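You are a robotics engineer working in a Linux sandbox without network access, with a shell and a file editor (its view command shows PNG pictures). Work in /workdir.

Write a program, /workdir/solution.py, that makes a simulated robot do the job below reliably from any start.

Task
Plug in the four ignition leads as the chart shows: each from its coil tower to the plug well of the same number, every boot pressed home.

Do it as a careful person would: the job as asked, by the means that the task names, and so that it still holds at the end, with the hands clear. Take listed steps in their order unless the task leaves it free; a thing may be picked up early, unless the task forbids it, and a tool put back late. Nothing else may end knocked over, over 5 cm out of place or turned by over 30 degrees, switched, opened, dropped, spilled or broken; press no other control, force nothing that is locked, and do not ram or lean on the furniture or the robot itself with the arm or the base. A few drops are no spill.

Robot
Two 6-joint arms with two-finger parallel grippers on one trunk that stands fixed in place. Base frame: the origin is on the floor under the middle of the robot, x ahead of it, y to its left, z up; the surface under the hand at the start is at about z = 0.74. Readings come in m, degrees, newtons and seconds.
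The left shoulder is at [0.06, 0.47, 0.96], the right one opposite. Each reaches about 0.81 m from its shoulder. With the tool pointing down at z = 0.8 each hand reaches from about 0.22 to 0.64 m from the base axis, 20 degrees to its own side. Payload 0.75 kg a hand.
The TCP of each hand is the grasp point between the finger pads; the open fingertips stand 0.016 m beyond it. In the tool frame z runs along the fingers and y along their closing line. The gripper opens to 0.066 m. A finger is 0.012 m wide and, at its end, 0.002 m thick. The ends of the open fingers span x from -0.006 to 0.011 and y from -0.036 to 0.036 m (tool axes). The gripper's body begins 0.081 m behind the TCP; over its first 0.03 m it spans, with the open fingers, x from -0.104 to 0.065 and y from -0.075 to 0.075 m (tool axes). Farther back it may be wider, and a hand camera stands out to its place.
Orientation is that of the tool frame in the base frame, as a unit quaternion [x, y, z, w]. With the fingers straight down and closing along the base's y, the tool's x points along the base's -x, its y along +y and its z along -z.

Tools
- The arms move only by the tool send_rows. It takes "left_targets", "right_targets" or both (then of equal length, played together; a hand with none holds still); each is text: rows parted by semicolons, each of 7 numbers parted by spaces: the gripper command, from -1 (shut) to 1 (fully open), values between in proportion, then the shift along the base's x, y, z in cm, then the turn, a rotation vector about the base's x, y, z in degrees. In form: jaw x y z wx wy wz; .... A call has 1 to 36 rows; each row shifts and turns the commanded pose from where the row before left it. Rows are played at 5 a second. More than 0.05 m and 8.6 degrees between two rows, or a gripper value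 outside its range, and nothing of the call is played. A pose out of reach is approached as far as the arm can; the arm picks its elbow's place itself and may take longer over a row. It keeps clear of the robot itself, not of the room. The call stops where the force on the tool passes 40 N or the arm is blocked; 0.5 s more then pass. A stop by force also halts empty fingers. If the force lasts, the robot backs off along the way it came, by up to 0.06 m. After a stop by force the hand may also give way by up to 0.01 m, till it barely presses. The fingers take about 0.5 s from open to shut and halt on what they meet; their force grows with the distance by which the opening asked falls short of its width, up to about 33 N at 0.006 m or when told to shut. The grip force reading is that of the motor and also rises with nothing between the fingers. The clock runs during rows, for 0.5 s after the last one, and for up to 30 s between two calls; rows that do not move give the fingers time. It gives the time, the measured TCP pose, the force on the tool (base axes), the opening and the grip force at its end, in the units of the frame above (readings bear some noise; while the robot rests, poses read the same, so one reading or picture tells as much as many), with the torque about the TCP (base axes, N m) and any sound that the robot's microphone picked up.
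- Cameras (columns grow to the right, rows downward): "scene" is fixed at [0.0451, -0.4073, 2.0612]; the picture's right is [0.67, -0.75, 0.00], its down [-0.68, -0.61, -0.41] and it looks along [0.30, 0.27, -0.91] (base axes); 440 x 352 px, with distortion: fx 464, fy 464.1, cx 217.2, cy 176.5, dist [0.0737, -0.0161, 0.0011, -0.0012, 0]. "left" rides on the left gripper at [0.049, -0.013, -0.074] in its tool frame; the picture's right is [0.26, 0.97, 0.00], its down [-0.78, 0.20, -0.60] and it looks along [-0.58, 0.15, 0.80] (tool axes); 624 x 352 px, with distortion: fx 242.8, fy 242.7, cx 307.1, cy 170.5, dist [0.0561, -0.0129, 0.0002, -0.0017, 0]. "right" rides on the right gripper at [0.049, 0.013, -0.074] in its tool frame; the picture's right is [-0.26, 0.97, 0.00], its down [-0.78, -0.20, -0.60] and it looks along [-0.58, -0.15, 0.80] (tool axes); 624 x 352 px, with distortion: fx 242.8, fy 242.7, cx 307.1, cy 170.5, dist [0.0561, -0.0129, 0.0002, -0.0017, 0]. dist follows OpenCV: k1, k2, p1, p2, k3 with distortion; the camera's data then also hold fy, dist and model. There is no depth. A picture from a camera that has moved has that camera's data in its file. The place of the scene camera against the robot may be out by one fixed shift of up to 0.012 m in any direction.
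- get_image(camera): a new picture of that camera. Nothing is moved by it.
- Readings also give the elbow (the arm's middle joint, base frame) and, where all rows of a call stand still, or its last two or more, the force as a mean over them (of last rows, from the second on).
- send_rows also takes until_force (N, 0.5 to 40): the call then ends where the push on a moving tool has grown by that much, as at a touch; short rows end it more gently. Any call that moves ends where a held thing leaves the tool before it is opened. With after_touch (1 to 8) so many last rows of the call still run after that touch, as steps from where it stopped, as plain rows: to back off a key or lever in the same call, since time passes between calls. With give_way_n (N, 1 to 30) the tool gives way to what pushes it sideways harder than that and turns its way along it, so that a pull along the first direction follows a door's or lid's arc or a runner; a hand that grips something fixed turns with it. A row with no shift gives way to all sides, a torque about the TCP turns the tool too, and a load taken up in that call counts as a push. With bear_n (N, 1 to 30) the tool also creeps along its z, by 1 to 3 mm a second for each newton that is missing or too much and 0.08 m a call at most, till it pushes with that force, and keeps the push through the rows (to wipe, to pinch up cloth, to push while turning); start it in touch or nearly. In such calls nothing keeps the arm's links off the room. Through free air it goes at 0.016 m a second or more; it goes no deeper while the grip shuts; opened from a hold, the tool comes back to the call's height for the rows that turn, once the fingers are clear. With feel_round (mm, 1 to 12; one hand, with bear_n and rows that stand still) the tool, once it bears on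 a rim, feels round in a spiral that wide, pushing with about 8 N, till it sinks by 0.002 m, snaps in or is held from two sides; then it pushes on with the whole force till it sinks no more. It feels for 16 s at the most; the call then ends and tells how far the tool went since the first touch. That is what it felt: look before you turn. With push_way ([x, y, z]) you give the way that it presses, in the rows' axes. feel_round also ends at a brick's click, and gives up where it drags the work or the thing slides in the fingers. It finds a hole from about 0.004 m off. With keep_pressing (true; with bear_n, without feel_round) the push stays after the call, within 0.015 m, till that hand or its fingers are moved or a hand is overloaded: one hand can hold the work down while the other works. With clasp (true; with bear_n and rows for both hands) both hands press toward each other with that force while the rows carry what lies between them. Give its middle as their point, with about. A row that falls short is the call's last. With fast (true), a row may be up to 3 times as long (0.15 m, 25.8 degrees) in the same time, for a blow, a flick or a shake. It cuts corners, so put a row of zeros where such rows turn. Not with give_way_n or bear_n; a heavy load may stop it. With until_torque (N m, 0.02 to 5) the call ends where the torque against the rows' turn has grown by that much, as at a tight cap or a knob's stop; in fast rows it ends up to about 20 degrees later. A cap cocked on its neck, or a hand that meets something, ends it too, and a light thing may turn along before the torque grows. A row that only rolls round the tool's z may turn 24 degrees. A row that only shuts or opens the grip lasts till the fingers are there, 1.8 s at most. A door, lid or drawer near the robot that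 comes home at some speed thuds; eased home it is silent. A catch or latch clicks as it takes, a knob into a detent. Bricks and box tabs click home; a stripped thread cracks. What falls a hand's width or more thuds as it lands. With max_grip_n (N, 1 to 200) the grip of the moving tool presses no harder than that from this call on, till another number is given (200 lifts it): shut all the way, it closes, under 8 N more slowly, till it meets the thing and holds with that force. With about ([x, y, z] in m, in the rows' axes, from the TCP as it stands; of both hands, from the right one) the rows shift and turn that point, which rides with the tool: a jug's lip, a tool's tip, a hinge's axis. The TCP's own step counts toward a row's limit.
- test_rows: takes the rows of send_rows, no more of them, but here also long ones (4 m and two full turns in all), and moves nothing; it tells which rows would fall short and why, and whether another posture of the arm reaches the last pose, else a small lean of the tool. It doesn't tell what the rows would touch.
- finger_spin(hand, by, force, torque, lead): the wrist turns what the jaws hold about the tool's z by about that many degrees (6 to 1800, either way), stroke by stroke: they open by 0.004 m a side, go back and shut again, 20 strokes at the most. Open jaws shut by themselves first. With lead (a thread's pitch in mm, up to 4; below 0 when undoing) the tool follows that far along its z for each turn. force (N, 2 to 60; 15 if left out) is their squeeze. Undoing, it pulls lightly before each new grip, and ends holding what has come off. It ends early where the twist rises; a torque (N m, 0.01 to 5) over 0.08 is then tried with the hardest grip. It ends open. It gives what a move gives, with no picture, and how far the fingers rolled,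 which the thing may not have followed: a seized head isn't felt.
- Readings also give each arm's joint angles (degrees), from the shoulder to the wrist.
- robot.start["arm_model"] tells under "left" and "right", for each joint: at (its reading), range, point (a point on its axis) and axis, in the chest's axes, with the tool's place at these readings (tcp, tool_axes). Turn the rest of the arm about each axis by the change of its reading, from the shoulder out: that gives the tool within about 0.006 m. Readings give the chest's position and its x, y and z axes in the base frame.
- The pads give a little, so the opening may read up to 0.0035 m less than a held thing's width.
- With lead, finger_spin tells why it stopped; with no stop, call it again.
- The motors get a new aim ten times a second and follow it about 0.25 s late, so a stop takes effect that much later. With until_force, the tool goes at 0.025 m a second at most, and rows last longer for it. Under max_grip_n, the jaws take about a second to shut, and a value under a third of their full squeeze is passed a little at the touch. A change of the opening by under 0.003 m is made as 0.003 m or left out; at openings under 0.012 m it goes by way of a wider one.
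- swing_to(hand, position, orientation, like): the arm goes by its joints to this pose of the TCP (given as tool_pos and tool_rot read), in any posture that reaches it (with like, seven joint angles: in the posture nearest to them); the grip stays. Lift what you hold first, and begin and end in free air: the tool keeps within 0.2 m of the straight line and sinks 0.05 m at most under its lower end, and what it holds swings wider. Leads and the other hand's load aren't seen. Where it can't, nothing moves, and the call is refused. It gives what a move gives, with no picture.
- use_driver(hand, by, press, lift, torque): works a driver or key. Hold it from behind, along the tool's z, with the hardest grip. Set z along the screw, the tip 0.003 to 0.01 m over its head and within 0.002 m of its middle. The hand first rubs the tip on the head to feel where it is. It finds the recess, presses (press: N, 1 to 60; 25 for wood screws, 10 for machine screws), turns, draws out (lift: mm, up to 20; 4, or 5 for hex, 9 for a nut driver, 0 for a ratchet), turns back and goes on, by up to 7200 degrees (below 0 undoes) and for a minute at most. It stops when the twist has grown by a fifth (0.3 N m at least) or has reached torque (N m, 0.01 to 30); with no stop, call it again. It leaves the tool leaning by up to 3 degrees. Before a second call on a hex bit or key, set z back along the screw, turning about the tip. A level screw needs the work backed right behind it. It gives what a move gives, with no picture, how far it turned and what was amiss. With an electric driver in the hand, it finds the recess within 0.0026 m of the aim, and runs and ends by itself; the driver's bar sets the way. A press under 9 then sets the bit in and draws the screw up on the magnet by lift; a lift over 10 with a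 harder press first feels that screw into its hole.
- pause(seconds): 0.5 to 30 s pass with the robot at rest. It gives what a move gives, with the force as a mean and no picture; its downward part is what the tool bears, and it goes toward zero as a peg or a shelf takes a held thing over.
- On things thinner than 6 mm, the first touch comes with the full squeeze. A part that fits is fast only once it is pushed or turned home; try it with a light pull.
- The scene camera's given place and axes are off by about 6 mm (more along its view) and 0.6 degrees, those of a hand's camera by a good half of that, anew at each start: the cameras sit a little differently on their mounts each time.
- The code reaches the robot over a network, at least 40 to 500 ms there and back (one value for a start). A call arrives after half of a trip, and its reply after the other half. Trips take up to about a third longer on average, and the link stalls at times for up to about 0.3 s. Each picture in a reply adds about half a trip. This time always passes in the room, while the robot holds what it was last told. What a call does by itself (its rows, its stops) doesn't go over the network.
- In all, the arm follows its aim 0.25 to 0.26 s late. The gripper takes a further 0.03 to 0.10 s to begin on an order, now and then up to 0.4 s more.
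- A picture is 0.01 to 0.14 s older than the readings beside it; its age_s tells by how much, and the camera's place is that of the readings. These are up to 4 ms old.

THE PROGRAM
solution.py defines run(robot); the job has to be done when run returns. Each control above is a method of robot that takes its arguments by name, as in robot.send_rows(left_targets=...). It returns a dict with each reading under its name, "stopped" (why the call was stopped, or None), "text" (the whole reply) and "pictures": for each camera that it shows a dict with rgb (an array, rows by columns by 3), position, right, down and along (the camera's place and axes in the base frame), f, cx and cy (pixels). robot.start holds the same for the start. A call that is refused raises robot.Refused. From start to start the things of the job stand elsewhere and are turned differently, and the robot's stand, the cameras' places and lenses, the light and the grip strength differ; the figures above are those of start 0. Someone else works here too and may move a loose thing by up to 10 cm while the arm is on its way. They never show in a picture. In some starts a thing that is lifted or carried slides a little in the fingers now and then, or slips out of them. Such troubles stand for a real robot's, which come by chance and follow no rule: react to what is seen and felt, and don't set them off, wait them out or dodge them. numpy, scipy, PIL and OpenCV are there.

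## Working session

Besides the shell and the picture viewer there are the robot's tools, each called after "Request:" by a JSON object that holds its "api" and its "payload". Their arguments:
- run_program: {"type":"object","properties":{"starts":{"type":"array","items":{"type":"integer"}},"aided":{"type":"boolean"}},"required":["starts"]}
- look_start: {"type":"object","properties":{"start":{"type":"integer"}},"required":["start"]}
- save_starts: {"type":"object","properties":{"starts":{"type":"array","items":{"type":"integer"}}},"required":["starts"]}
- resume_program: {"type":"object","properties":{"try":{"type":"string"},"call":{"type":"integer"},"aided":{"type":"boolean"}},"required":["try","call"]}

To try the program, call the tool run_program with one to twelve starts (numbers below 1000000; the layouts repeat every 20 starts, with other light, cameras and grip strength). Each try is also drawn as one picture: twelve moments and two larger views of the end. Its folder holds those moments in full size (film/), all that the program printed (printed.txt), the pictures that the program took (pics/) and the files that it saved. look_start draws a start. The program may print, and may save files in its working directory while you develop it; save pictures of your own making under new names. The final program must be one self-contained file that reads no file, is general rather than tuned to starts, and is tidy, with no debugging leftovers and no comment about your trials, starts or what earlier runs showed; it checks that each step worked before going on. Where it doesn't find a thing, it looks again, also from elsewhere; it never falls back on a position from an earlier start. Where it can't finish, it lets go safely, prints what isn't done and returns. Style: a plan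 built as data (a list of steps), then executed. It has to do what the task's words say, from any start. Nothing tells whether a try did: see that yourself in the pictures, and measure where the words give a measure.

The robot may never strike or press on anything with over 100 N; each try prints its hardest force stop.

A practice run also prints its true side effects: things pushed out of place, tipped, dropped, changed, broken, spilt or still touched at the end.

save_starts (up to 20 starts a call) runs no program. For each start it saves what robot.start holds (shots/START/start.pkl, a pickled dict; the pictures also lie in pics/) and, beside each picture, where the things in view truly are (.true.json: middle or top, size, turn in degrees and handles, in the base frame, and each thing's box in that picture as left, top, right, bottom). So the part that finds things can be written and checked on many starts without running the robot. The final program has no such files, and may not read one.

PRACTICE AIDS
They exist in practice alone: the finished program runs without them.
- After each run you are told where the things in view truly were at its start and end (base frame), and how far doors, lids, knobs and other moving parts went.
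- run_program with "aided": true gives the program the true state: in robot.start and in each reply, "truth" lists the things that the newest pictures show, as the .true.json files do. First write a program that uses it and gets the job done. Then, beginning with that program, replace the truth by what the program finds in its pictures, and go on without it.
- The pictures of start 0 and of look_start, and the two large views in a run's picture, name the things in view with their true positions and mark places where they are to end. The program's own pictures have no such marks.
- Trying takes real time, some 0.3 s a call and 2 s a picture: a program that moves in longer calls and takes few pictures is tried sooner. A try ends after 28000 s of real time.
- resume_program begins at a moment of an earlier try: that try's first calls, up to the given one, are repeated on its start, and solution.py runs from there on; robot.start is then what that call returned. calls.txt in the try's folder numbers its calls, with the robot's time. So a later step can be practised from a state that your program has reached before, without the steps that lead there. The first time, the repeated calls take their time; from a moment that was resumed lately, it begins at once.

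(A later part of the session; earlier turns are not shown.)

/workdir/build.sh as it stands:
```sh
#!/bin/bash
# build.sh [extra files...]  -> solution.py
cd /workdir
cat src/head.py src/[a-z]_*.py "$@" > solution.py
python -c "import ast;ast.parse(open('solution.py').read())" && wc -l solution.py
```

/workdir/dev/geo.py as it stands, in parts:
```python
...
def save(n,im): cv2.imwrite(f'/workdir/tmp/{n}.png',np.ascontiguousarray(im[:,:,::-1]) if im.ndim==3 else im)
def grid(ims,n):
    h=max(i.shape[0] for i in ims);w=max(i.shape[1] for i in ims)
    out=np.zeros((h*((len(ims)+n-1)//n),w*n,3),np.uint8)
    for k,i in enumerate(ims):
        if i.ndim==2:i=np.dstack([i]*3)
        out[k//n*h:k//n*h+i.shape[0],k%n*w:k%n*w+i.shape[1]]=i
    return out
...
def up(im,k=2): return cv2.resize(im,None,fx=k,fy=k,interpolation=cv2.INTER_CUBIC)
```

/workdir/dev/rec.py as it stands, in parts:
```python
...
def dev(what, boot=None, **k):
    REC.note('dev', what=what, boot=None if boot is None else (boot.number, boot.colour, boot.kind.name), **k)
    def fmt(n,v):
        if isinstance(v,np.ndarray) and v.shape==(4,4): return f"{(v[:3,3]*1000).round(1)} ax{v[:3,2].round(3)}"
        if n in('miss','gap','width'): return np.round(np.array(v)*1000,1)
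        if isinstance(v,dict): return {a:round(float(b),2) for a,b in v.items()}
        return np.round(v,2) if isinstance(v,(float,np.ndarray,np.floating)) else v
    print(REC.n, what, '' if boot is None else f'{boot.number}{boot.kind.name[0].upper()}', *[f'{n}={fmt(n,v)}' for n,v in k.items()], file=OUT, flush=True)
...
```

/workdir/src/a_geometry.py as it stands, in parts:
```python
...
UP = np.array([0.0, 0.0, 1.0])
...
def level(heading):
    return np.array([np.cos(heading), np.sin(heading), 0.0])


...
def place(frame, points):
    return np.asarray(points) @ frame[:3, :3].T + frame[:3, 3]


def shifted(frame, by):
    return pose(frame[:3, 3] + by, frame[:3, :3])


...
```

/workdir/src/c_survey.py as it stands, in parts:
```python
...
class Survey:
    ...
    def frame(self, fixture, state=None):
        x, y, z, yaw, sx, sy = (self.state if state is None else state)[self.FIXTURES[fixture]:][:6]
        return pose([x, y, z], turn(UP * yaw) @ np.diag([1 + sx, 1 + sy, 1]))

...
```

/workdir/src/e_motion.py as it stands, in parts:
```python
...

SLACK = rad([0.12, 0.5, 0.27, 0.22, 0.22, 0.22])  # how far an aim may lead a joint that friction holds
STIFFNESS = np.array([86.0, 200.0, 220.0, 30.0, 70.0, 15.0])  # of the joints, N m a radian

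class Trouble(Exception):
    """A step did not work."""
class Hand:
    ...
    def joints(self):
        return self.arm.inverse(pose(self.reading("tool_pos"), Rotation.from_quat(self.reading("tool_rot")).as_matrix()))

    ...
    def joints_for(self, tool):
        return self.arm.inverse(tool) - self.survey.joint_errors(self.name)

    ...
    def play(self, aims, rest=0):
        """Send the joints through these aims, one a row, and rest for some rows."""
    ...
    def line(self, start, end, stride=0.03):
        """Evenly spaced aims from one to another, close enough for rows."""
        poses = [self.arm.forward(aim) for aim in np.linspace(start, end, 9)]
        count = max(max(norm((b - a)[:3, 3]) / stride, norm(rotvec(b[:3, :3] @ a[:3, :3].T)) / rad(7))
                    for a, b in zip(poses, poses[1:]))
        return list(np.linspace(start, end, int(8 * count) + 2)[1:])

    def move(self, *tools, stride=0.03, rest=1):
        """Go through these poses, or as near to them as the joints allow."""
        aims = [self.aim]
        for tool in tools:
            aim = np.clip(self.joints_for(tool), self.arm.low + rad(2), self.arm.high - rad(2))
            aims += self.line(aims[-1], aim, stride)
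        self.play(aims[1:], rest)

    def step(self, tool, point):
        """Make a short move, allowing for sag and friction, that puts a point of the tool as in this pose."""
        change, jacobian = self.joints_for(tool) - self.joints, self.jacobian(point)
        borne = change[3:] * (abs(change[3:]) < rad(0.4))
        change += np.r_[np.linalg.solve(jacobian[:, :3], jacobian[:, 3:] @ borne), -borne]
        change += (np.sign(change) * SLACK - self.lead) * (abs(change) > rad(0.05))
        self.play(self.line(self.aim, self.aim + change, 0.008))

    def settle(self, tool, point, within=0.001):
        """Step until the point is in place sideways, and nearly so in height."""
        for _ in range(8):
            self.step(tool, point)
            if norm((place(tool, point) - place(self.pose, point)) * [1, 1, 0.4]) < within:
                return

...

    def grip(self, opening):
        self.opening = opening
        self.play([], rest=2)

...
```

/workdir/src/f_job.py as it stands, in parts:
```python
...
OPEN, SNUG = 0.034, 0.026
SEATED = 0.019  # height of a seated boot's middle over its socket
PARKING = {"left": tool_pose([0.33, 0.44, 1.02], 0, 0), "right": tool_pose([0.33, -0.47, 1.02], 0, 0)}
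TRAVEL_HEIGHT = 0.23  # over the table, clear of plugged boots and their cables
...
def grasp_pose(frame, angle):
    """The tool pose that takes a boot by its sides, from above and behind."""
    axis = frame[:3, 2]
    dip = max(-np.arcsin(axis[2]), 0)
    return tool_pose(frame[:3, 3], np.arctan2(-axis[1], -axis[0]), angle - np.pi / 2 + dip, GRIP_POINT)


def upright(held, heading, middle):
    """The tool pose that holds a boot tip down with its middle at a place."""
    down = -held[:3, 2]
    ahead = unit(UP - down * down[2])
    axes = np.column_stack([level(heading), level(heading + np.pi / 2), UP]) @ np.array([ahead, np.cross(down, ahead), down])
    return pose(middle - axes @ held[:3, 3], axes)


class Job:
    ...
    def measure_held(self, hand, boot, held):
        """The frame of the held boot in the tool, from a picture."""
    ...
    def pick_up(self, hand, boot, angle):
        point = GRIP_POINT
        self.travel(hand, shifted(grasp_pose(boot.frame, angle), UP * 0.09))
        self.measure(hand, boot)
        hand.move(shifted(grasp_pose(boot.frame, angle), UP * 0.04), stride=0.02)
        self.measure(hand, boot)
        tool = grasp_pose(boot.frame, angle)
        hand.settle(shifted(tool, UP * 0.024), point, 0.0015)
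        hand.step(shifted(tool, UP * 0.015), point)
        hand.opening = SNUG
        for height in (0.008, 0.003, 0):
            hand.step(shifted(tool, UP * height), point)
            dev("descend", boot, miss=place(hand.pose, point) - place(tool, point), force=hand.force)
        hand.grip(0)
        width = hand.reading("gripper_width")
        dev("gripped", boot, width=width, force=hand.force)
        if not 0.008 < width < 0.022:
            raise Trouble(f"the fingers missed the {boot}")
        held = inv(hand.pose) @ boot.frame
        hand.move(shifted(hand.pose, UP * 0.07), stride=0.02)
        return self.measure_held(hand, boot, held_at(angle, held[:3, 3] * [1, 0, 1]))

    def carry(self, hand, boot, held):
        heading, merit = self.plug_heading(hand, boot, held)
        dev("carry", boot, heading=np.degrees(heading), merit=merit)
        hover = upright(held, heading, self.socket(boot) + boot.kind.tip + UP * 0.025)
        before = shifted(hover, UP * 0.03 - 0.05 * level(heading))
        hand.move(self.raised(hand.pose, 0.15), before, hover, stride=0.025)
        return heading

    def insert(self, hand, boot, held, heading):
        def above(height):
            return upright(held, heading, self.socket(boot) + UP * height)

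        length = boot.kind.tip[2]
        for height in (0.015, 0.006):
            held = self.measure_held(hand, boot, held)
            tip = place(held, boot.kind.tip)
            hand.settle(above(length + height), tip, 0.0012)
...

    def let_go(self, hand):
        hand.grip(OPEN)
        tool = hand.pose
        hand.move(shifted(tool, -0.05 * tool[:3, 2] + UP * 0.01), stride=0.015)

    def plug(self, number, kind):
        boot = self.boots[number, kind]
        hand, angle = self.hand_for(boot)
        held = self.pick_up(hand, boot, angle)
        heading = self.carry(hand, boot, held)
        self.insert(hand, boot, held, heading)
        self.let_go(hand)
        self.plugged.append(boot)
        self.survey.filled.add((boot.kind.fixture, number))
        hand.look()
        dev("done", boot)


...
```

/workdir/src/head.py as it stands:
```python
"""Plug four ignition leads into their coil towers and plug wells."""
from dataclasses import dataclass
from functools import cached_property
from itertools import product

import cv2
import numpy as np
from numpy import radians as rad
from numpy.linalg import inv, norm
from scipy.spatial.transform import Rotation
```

```bash
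cd /workdir && python - <<'E'
def sub(f,a,b):
    s=open(f).read(); assert a in s,(f,a); open(f,'w').write(s.replace(a,b))
def between(f,a,b,new):
    s=open(f).read();i=s.index(a);j=s.index(b,i);open(f,'w').write(s[:i]+new+s[j:])
f='src/e_motion.py'
sub(f,"rad([0.12, 0.5, 0.27, 0.22, 0.22, 0.22])","rad([0.16, 0.55, 0.38, 0.25, 0.25, 0.25])")
sub(f,"[86.0, 200.0, 220.0, 30.0, 70.0, 15.0]","[90.0, 245.0, 290.0, 55.0, 85.0, 15.0]")
between(f,"    def step(self","    def grip(self",'''    def correct(self, tool):
        """Make a short move that allows for the joints' sag and friction."""
        change = self.joints_for(tool) - self.joints
        self.play(self.line(self.aim, self.aim + change + np.sign(change) * SLACK - self.lead, 0.008))

    def rise(self, height):
        """The change of the joints that lifts the tool straight up."""
        return self.joints_for(shifted(self.pose, UP * height)) - self.joints_for(self.pose)

    def step(self, point, shift):
        """Shift a point of the tool finely. The wrist only follows the change of height."""
        jacobian, wrist = self.jacobian(point), self.rise(shift[2])[3:]
        change = np.linalg.solve(jacobian[:, :3], shift - jacobian[:, 3:] @ wrist)
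        change += (np.sign(change) * SLACK[:3] - self.lead[:3]) * (abs(change) > rad(0.04))
        self.play(self.line(self.aim, self.aim + np.r_[change, wrist], 0.008))

    def glide(self, point, goal, within):
        """Lower a point of the tool to a place, the more slowly the farther it is off sideways."""
        for _ in range(14):
            miss = goal - place(self.pose, point)
            off = norm(miss[:2])
            if miss[2] > -0.0015 and off < within:
                return
            down = 0.003 if off > within else 0.006
            self.step(point, np.r_[0.8 * miss[:2], np.clip(miss[2], -down, max(miss[2] - 0.002, 0))])

    def push(self, point, force, sunk):
        """Follow a point of the tool that has sunk, and add a force there by aiming beyond the soft joints."""
        self.play(self.line(self.aim, self.aim + self.rise(-sunk) + force @ self.jacobian(point) / STIFFNESS))

''')
f='src/f_job.py'
between(f,"        hand.settle(shifted(tool, UP * 0.024)","        hand.grip(0)",'''        hand.correct(shifted(tool, UP * 0.032))
        hand.glide(point, boot.frame[:3, 3] + UP * 0.02, 0.0015)
        hand.opening = SNUG
        for _ in range(7):
            miss = boot.frame[:3, 3] - place(hand.pose, point)
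            dev("descend", boot, miss=miss, force=hand.force)
            if miss[2] > -0.001 or hand.force[2] > 8:
                break
            hand.step(point, np.r_[0.7 * miss[:2], max(miss[2], -0.006)])
''')
between(f,"    def insert(self","    def let_go",'''    def enter(self, hand, boot, held, heading):
        """Bring the tip of a held boot into its socket, feeling round if it lands on the rim."""
        held = self.measure_held(hand, boot, held)
        hand.correct(upright(held, heading, self.socket(boot) + boot.kind.tip + UP * 0.018))
        hand.glide(place(held, boot.kind.tip), self.socket(boot) + UP * 0.009, 0.002)
        held = self.measure_held(hand, boot, held)
        tip, socket = place(held, boot.kind.tip), self.socket(boot)
        hand.glide(tip, socket + UP * 0.001, 0.0008)
        sag = hand.sag
        for offset in FEELING:
            miss = socket + offset - place(hand.pose, tip)
            dev("enter", boot, miss=miss, force=hand.force, off=offset * 1000)
            if miss[2] > 0.006:
                return held, sag
            hand.step(tip, np.r_[0.8 * miss[:2], np.clip((hand.force[2] - 7) / 1500, -0.003, 0.002)])
        raise Trouble(f"the {boot} did not find its socket")

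    def press(self, hand, boot, held, sag):
        """Press an entered boot straight down till it snaps home."""
        middle, seat = held[:3, 3], self.socket(boot) + UP * SEATED
        hand.snapped, sunk = False, 0
        try:
            for _ in range(40):
                before, force = place(hand.pose, middle), hand.force
                dev("press", boot, miss=seat - before, force=force, snapped=hand.snapped)
                if hand.snapped:
                    return
                if norm(force) > 36.5:
                    break
                if force[2] < 7:
                    hand.step(middle, np.r_[0.4 * (seat - before)[:2], -0.005])
                else:
                    hand.push(middle, np.r_[0.3 * force[:2], -2.5 * (sunk < 0.002)], sunk)
                    sunk = (before - place(hand.pose, middle))[2]
            raise Trouble(f"the {boot} did not snap in")
        finally:
            hand.play(hand.line(hand.aim, hand.joints + sag))

''')
sub(f,"        self.insert(hand, boot, held, heading)\n","        self.press(hand, boot, *self.enter(hand, boot, held, heading))\n")
sub(f,"PARKING = {",'''FEELING = [np.zeros(3)] * 7 + [level(k * 0.8) * (0.001 + 0.00008 * k) for k in range(26)]  # sideways, step by step
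PARKING = {''')
sub(f,'''        hover = upright(held, heading, self.socket(boot) + boot.kind.tip + UP * 0.025)''','''        hover = upright(held, heading, self.socket(boot) + boot.kind.tip + UP * 0.028)''')
sub(f,"hand.move(shifted(grasp_pose(boot.frame, angle), UP * 0.04), stride=0.02)","hand.move(shifted(grasp_pose(boot.frame, angle), UP * 0.042), stride=0.02)")
E
./build.sh dev/rec.py
```

```text
1084 solution.py
```

Request:
{"api": "run_program", "payload": {"starts": [0], "aided": true}}

```text
start 0: the program ran to its end; ended at 338 s after 261 calls; force stops 0; side effects: none; picture: runs/014_start0/film.png
truly, at the start (base frame, m): red ignition lead middle [0.449, -0.093, 0.744]; red long boot middle [0.447, 0.248, 0.75], turned -91.0 degrees; red short boot middle [0.45, -0.422, 0.75], turned 91.0 degrees; yellow ignition lead middle [0.317, -0.123, 0.744]; yellow long boot middle [0.304, 0.197, 0.75], turned -84.0 degrees; yellow short boot middle [0.33, -0.432, 0.75], turned -134.0 degrees; green ignition lead middle [0.425, -0.096, 0.745]; green long boot middle [0.43, 0.145, 0.75], turned -92.0 degrees; green short boot middle [0.42, -0.325, 0.75], turned -101.0 degrees; blue ignition lead middle [0.349, -0.139, 0.745]; blue long boot middle [0.35, 0.087, 0.75], turned -93.0 degrees; blue short boot middle [0.347, -0.353, 0.75], turned 83.0 degrees
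truly, at the end (base frame, m): red ignition lead middle [0.595, -0.077, 0.957]; red long boot middle [0.565, 0.135, 0.805], turned -10.0 degrees; red short boot middle [0.589, -0.275, 0.821], turned 135.0 degrees; yellow ignition lead middle [0.317, -0.123, 0.744]; yellow long boot middle [0.304, 0.198, 0.75], turned -84.0 degrees; yellow short boot middle [0.33, -0.432, 0.75], turned 144.0 degrees; green ignition lead middle [0.56, -0.159, 0.931]; green long boot middle [0.565, -0.041, 0.805], turned -30.0 degrees; green short boot middle [0.541, -0.275, 0.821], turned -176.0 degrees; blue ignition lead middle [0.518, -0.246, 0.867]; blue long boot middle [0.565, -0.129, 0.805], turned -21.0 degrees; blue short boot middle [0.397, -0.349, 0.76], turned 142.0 degrees
Traceback (most recent call last):
  File "solution.py", line 1082, in run
    try: _run(REC)
         ~~~~^^^^^
  File "solution.py", line 1045, in run
    getattr(job, step)(*arguments)
    ~~~~~~~~~~~~~~~~~~^^^^^^^^^^^^
  File "solution.py", line 1027, in plug
    held = self.pick_up(hand, boot, angle)
  File "solution.py", line 951, in pick_up
    self.measure(hand, boot)
    ~~~~~~~~~~~~^^^^^^^^^^^^
  File "solution.py", line 893, in measure
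    raise Trouble(f"the {boot} is not where it was")
<run_path>.Trouble: the short boot 4 (blue) is not where it was
```

```bash
cd /workdir && grep -v "held\|^ \|descend" runs/014_start0/dev.txt | cut -c1-120 | sed 's/snapped=//;s/off=\[0. 0. 0.\]//;s/  */ /g' | head -130; python - <<'E'
import sys;sys.path.insert(0,'dev')
from geo import *
fs=sorted(glob.glob('runs/014_start0/pics/*.png'))[-1:];f2=sorted(glob.glob('runs/014_start0/film/*'));print(f2[-3:])
save('a',grid([cv2.imread(fs[0])[:,:,::-1],cv2.imread(f2[-1])[:,:,::-1]],2))
E
```

```text
28 hand 1L hand=left angle=52.0 merit=0.98
31 measure 1L score=1.0 quality=0.94 frame=[455.6 237.7 752.4] ax[-0.018 1. -0.014]
33 measure 1L score=1.0 quality=0.94 frame=[454.8 238.2 751.6] ax[-0.015 1. -0.008]
43 gripped 1L width=12.9 force=[-0.5 0.6 5.6]
45 carry 1L heading=-10.0 merit=0.98
54 enter 1L miss=[ 0.5 -0.3 -0.6] force=[-6.4 4.3 2.6] 
55 enter 1L miss=[-0. -0.8 1.9] force=[-6.2 4.3 3.2] 
56 enter 1L miss=[-0.4 0.1 1.8] force=[-8.5 8.8 6.5] 
57 enter 1L miss=[-0.8 0.5 2. ] force=[-2.6 2.1 7.3] 
58 enter 1L miss=[ 0.6 -0.4 4.2] force=[ 5. -4.5 -2.8] 
59 enter 1L miss=[0.5 0.1 8.6] force=[-3.8 3.8 2.1] 
59 press 1L miss=[ 0.6 0.2 -29.8] force=[-3.8 3.8 2.1] False
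60 press 1L miss=[ 0.5 0.2 -26.4] force=[-5.9 4.2 2.8] False
61 press 1L miss=[ 0.2 0.8 -24.3] force=[-11.2 7.1 8.5] False
62 press 1L miss=[ -0. 0.6 -23.1] force=[-8. 6.3 11.9] False
63 press 1L miss=[ -0.1 0.1 -19. ] force=[-5. 3.6 10.9] False
64 press 1L miss=[ 0. 0.1 -17. ] force=[-7. 3.7 12.4] False
65 press 1L miss=[ 0.1 -0.1 -16.7] force=[-6.1 3.7 17.8] False
66 press 1L miss=[ 0.3 -0.3 -15.6] force=[-3.7 1.5 19.6] False
67 press 1L miss=[ 1.9 -1.3 -6.1] force=[ 5.5 -2. 13.4] False
68 press 1L miss=[ 1.7 -1.1 1. ] force=[ 1.6 -1.1 16.6] True
72 done 1L
72 hand 1S hand=right angle=52.0 merit=1.0
75 measure 1S score=0.6 quality=0.71 frame=[ 444.3 -359.9 753.2] ax[-0.129 -0.99 0.062]
77 measure 1S score=0.63 quality=0.77 frame=[ 445.3 -359.9 753.1] ax[-0.188 -0.98 0.063]
89 gripped 1S width=12.9 force=[-4.7 -1.4 3. ]
91 carry 1S heading=45.0 merit=1.0
99 enter 1S miss=[ 0.2 0.4 -1.4] force=[-4.8 -0.5 3. ] 
100 enter 1S miss=[-0.1 0.3 0.5] force=[-5.3 -0.2 2. ] 
101 enter 1S miss=[-0.3 0.5 2. ] force=[-9.4 -3.5 6.8] 
102 enter 1S miss=[-0.5 0.8 2. ] force=[-7. -4.3 5.9] 
103 enter 1S miss=[-0.6 0.8 1.9] force=[-8. -4.7 6.9] 
104 enter 1S miss=[-0.3 0.7 1.9] force=[ 0.3 -3. 6.8] 
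105 enter 1S miss=[-0. 0.9 2.3] force=[ 0.4 -1.2 5. ] 
106 enter 1S miss=[1.1 1. 2.4] force=[-1.3 -1.9 5.2] off=[1. 0. 0.]
107 enter 1S miss=[0.3 1.6 2.6] force=[-14.2 -5.5 11. ] off=[0.75 0.77 0. ]
108 enter 1S miss=[-0.4 1.7 3.2] force=[-7.9 -5.6 2.7] off=[-0.03 1.16 0. ]
109 enter 1S miss=[-2. 1.2 2.8] force=[-15.7 -6.7 10.9] off=[-0.91 0.84 0. ]
110 enter 1S miss=[-2.2 0.2 2.9] force=[-0.1 -1.9 3.5] off=[-1.32 -0.08 0. ]
111 enter 1S miss=[-0.7 -0.3 3.7] force=[5.4 0.9 3. ] off=[-0.92 -1.06 0. ]
112 enter 1S miss=[ 0.3 -0.9 5.9] force=[ 2.7 -0.2 5.5] off=[ 0.13 -1.47 0. ]
113 enter 1S miss=[ 1.5 -0.4 6.1] force=[3.4 0.4 6.7] off=[ 1.21 -0.98 0. ]
113 press 1S miss=[ 0.6 0.1 -10.4] force=[3.4 0.4 6.7] False
114 press 1S miss=[ 0.4 0.4 -5.9] force=[-0.7 -1.3 8.5] False
115 press 1S miss=[ 0.5 0.5 -5.8] force=[ 2.5 -0.5 10.2] False
116 press 1S miss=[ 0.3 0.6 -5.4] force=[-5.2 -2.1 16.8] False
117 press 1S miss=[ 0.4 0.5 -5.4] force=[ 0.8 -0.7 15. ] False
118 press 1S miss=[ 0.5 0.4 -4.9] force=[ 0.8 -1.1 18.3] False
119 press 1S miss=[ 0.3 0.7 -4.5] force=[-1.2 -2.7 22.8] False
120 press 1S miss=[ 0.3 0.6 -4.2] force=[-1.5 -1.4 24.9] False
121 press 1S miss=[ 0.3 0.6 -4.1] force=[-3.6 0.4 28. ] False
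122 press 1S miss=[1.5 1.4 0.6] force=[ 7.3 4.3 23.2] True
126 done 1S
126 hand 3L hand=left angle=68.0 merit=0.45
129 measure 3L score=1.0 quality=0.93 frame=[439. 140.4 752.3] ax[ 0.014 1. -0.008]
131 measure 3L score=1.0 quality=0.94 frame=[439. 140.7 751.7] ax[ 0.015 1. -0.008]
139 gripped 3L width=12.9 force=[-5.7 6.9 3.4]
141 carry 3L heading=-30.0 merit=0.72
149 enter 3L miss=[ 0.1 0.4 -1.2] force=[-1. 0.7 1.8] 
150 enter 3L miss=[0.6 0.1 3.7] force=[-0.3 1. 2. ] 
151 enter 3L miss=[0.2 0.2 6.6] force=[-11.9 11.8 5.9] 
151 press 3L miss=[ -0.6 0.6 -31.8] force=[-11.9 11.8 5.9] False
152 press 3L miss=[ -1.1 0.9 -31.7] force=[-6.2 7. 5.1] False
153 press 3L miss=[ -1.3 -0.2 -28.4] force=[1.4 0. 3.7] False
154 press 3L miss=[ -1.2 -0.4 -25.6] force=[ 1.5 -1.4 3.3] False
155 press 3L miss=[ -1.2 0.3 -24.4] force=[-2.2 2.7 7.6] False
156 press 3L miss=[ -0.9 0.4 -23.2] force=[-5.2 4.2 11.6] False
157 press 3L miss=[ -0.5 -0.4 -16.9] force=[ 3.1 -2.5 9.3] False
158 press 3L miss=[ -0.3 0. -15.7] force=[-0.4 0.6 12.9] False
159 press 3L miss=[ -0.2 -0.4 -14.6] force=[ 0.4 0.7 15.1] False
160 press 3L miss=[ -0.3 -0.4 -14.3] force=[-0.1 0.2 16.7] False
161 press 3L miss=[ -0.4 -0.7 -10.9] force=[ 5.6 -6.3 15.8] False
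162 press 3L miss=[ 0.4 -1.5 -5.8] force=[ 5.2 -4.9 15.9] False
163 press 3L miss=[ 0.4 -1.1 0.9] force=[ 3. -2.4 16.1] True
167 done 3L
167 hand 3S hand=right angle=52.0 merit=0.93
170 measure 3S score=0.95 quality=0.93 frame=[ 455. -252.3 758. ] ax[-0.885 -0.092 -0.457]
172 measure 3S score=0.96 quality=0.9 frame=[ 454.6 -252.1 759.4] ax[-0.878 -0.089 -0.47 ]
181 gripped 3S width=12.9 force=[-4.1 -2.3 1.7]
183 carry 3S heading=5.0 merit=0.93
191 enter 3S miss=[-0.3 0.5 -1. ] force=[-4.6 -2.3 3.1] 
192 enter 3S miss=[0.5 0.4 1.1] force=[ 1.1 -0.6 2.5] 
193 enter 3S miss=[0.3 0. 3.1] force=[-14.6 -4.9 10.4] 
194 enter 3S miss=[ 0.4 -0.4 3.3] force=[-9. -1.2 2.9] 
195 enter 3S miss=[-0.7 -0.4 2.9] force=[-12.8 -4.3 11.3] 
196 enter 3S miss=[0.6 0.4 3.9] force=[ 4.1 2.9 -4.3] 
197 enter 3S miss=[-0. -0.1 5.4] force=[-10.2 -3.5 7.5] 
198 enter 3S miss=[ 1. -0.2 5.9] force=[-7.8 -2.4 -0.3] off=[1. 0. 0.]
199 enter 3S miss=[-0.1 0.5 5.7] force=[-15.5 -5.2 11.5] off=[0.75 0.77 0. ]
200 enter 3S miss=[-0.6 0.8 6.4] force=[-7.7 -2.8 0.5] off=[-0.03 1.16 0. ]
200 press 3S miss=[ -0.7 -0.8 -10.1] force=[-7.7 -2.8 0.5] False
201 press 3S miss=[ -0.7 -0.3 -10.3] force=[-10.6 -3. 15.2] False
202 press 3S miss=[-0.3 0.2 -6.4] force=[-4.5 -1.8 12.8] False
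203 press 3S miss=[-0.6 -0. -5.9] force=[-8.3 -2.4 16.2] False
204 press 3S miss=[-0.6 0.2 -5.5] force=[-7.8 -3.3 19.9] False
205 press 3S miss=[-0.6 0.4 -5.3] force=[-7.1 -3.3 23.4] False
206 press 3S miss=[-0.4 0.8 -5.2] force=[-0.2 0.9 23.2] False
207 press 3S miss=[-0.2 1. -5. ] force=[-3.3 -1.6 25.2] False
208 press 3S miss=[-0.1 1.4 -4.5] force=[-2.6 -0.8 30.2] False
209 press 3S miss=[ 0. 1.6 -4.1] force=[-2.1 -0.9 33.4] False
210 press 3S miss=[-0.1 2. -3.4] force=[-4.3 -1.7 35. ] False
211 press 3S miss=[1. 2. 0.9] force=[ 7.1 -0.3 32. ] True
215 done 3S
215 hand 4L hand=right angle=52.0 merit=1.0
217 measure 4L score=1.0 quality=0.91 frame=[359.4 76.2 750.2] ax[-0.003 1. -0.02 ]
219 measure 4L score=1.0 quality=0.93 frame=[359.3 76.2 749. ] ax[ 0. 1. -0.007]
229 gripped 4L width=12.9 force=[-1.1 -1.3 4.7]
231 carry 4L heading=-20.0 merit=1.0
240 enter 4L miss=[-0.4 0.3 -0.3] force=[ 3.1 4. -2.5] 
241 enter 4L miss=[0.6 1. 2.5] force=[0.4 0.6 1.4] 
242 enter 4L miss=[ 1. -0.6 5.5] force=[-6.3 -7.1 2.2] 
243 enter 4L miss=[ 0.2 -0.7 7.6] force=[-10.5 -10.1 4.5] 
243 press 4L miss=[ -0.4 -1. -30.8] force=[-10.5 -10.1 4.5] False
244 press 4L miss=[ 0.3 0.2 -25.3] force=[-1. -1.5 2.7] False
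245 press 4L miss=[ 0.2 -0. -22.8] force=[-3.8 -3.2 5.8] False
246 press 4L miss=[ 0.5 -0.1 -18.3] force=[-4.8 -3.6 5.7] False
247 press 4L miss=[ 0.4 -0.4 -15.9] force=[-8.3 -6.6 9.6] False
248 press 4L miss=[ 0.4 -0.3 -15.1] force=[-4.8 -2.9 11.1] False
249 press 4L miss=[ 0.4 0.2 -13.9] force=[-5. -2.8 15.5] False
250 press 4L miss=[ 0.3 0.6 -12.1] force=[ 2.9 3.9 15.9] False
251 press 4L miss=[ 0.7 1. -10. ] force=[ 1.7 0.1 17.7] False
252 press 4L miss=[ 0.2 0.6 -8.5] force=[ 1.1 1.8 17.3] False
253 press 4L miss=[ 0.6 1.1 -3.9] force=[ 3.2 4. 17.4] False
254 press 4L miss=[0.7 0.9 0.1] force=[-1.3 -2.6 19.6] False
255 press 4L miss=[0.5 0.7 1.4] force=[-2.7 -0.4 22.4] True
259 done 4L
259 hand 4S hand=right angle=52.0 merit=0.98
Traceback (most recent call last):
<run_path>.Trouble: the short boot 4 (blue) is not where it was

['runs/014_start0/film/09_240s.png', 'runs/014_start0/film/10_297s.png', 'runs/014_start0/film/11_338s.png']
```

View /workdir/tmp/a.png

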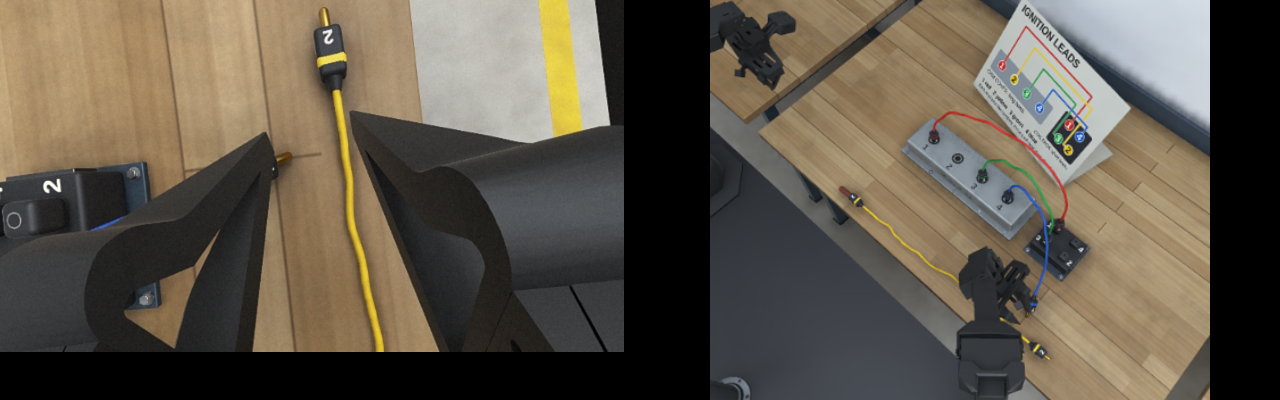

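```bash
cd /workdir && python - <<'E'
import sys;sys.path.insert(0,'dev')
from geo import *
fs=sorted(glob.glob('runs/014_start0/pics/*.png'));print([f[-13:-4] for f in fs[15:]])
import json
f2=sorted(glob.glob('runs/014_start0/film/*'))
ims=[cv2.imread(f)[:,:,::-1] for f in (fs[23],fs[29],fs[30],fs[35])]
ims+=[up(cv2.imread(f)[60:236,60:372,::-1]) for f in (f2[4],f2[9])]
save('a',grid(ims,2))
E
```

```text
['036_right', '/040_left', '/043_left', '/057_left', '/060_left', '/065_left', '/089_left', '093_right', '095_right', '111_right', '114_right', '118_right', '150_right', '/154_left', '/156_left', '/167_left', '/170_left', '/173_left', '/195_left', '199_right', '201_right', '213_right', '216_right', '219_right', '248_right', '250_right', '252_right', '265_right', '267_right', '271_right', '295_right', '297_right']
```

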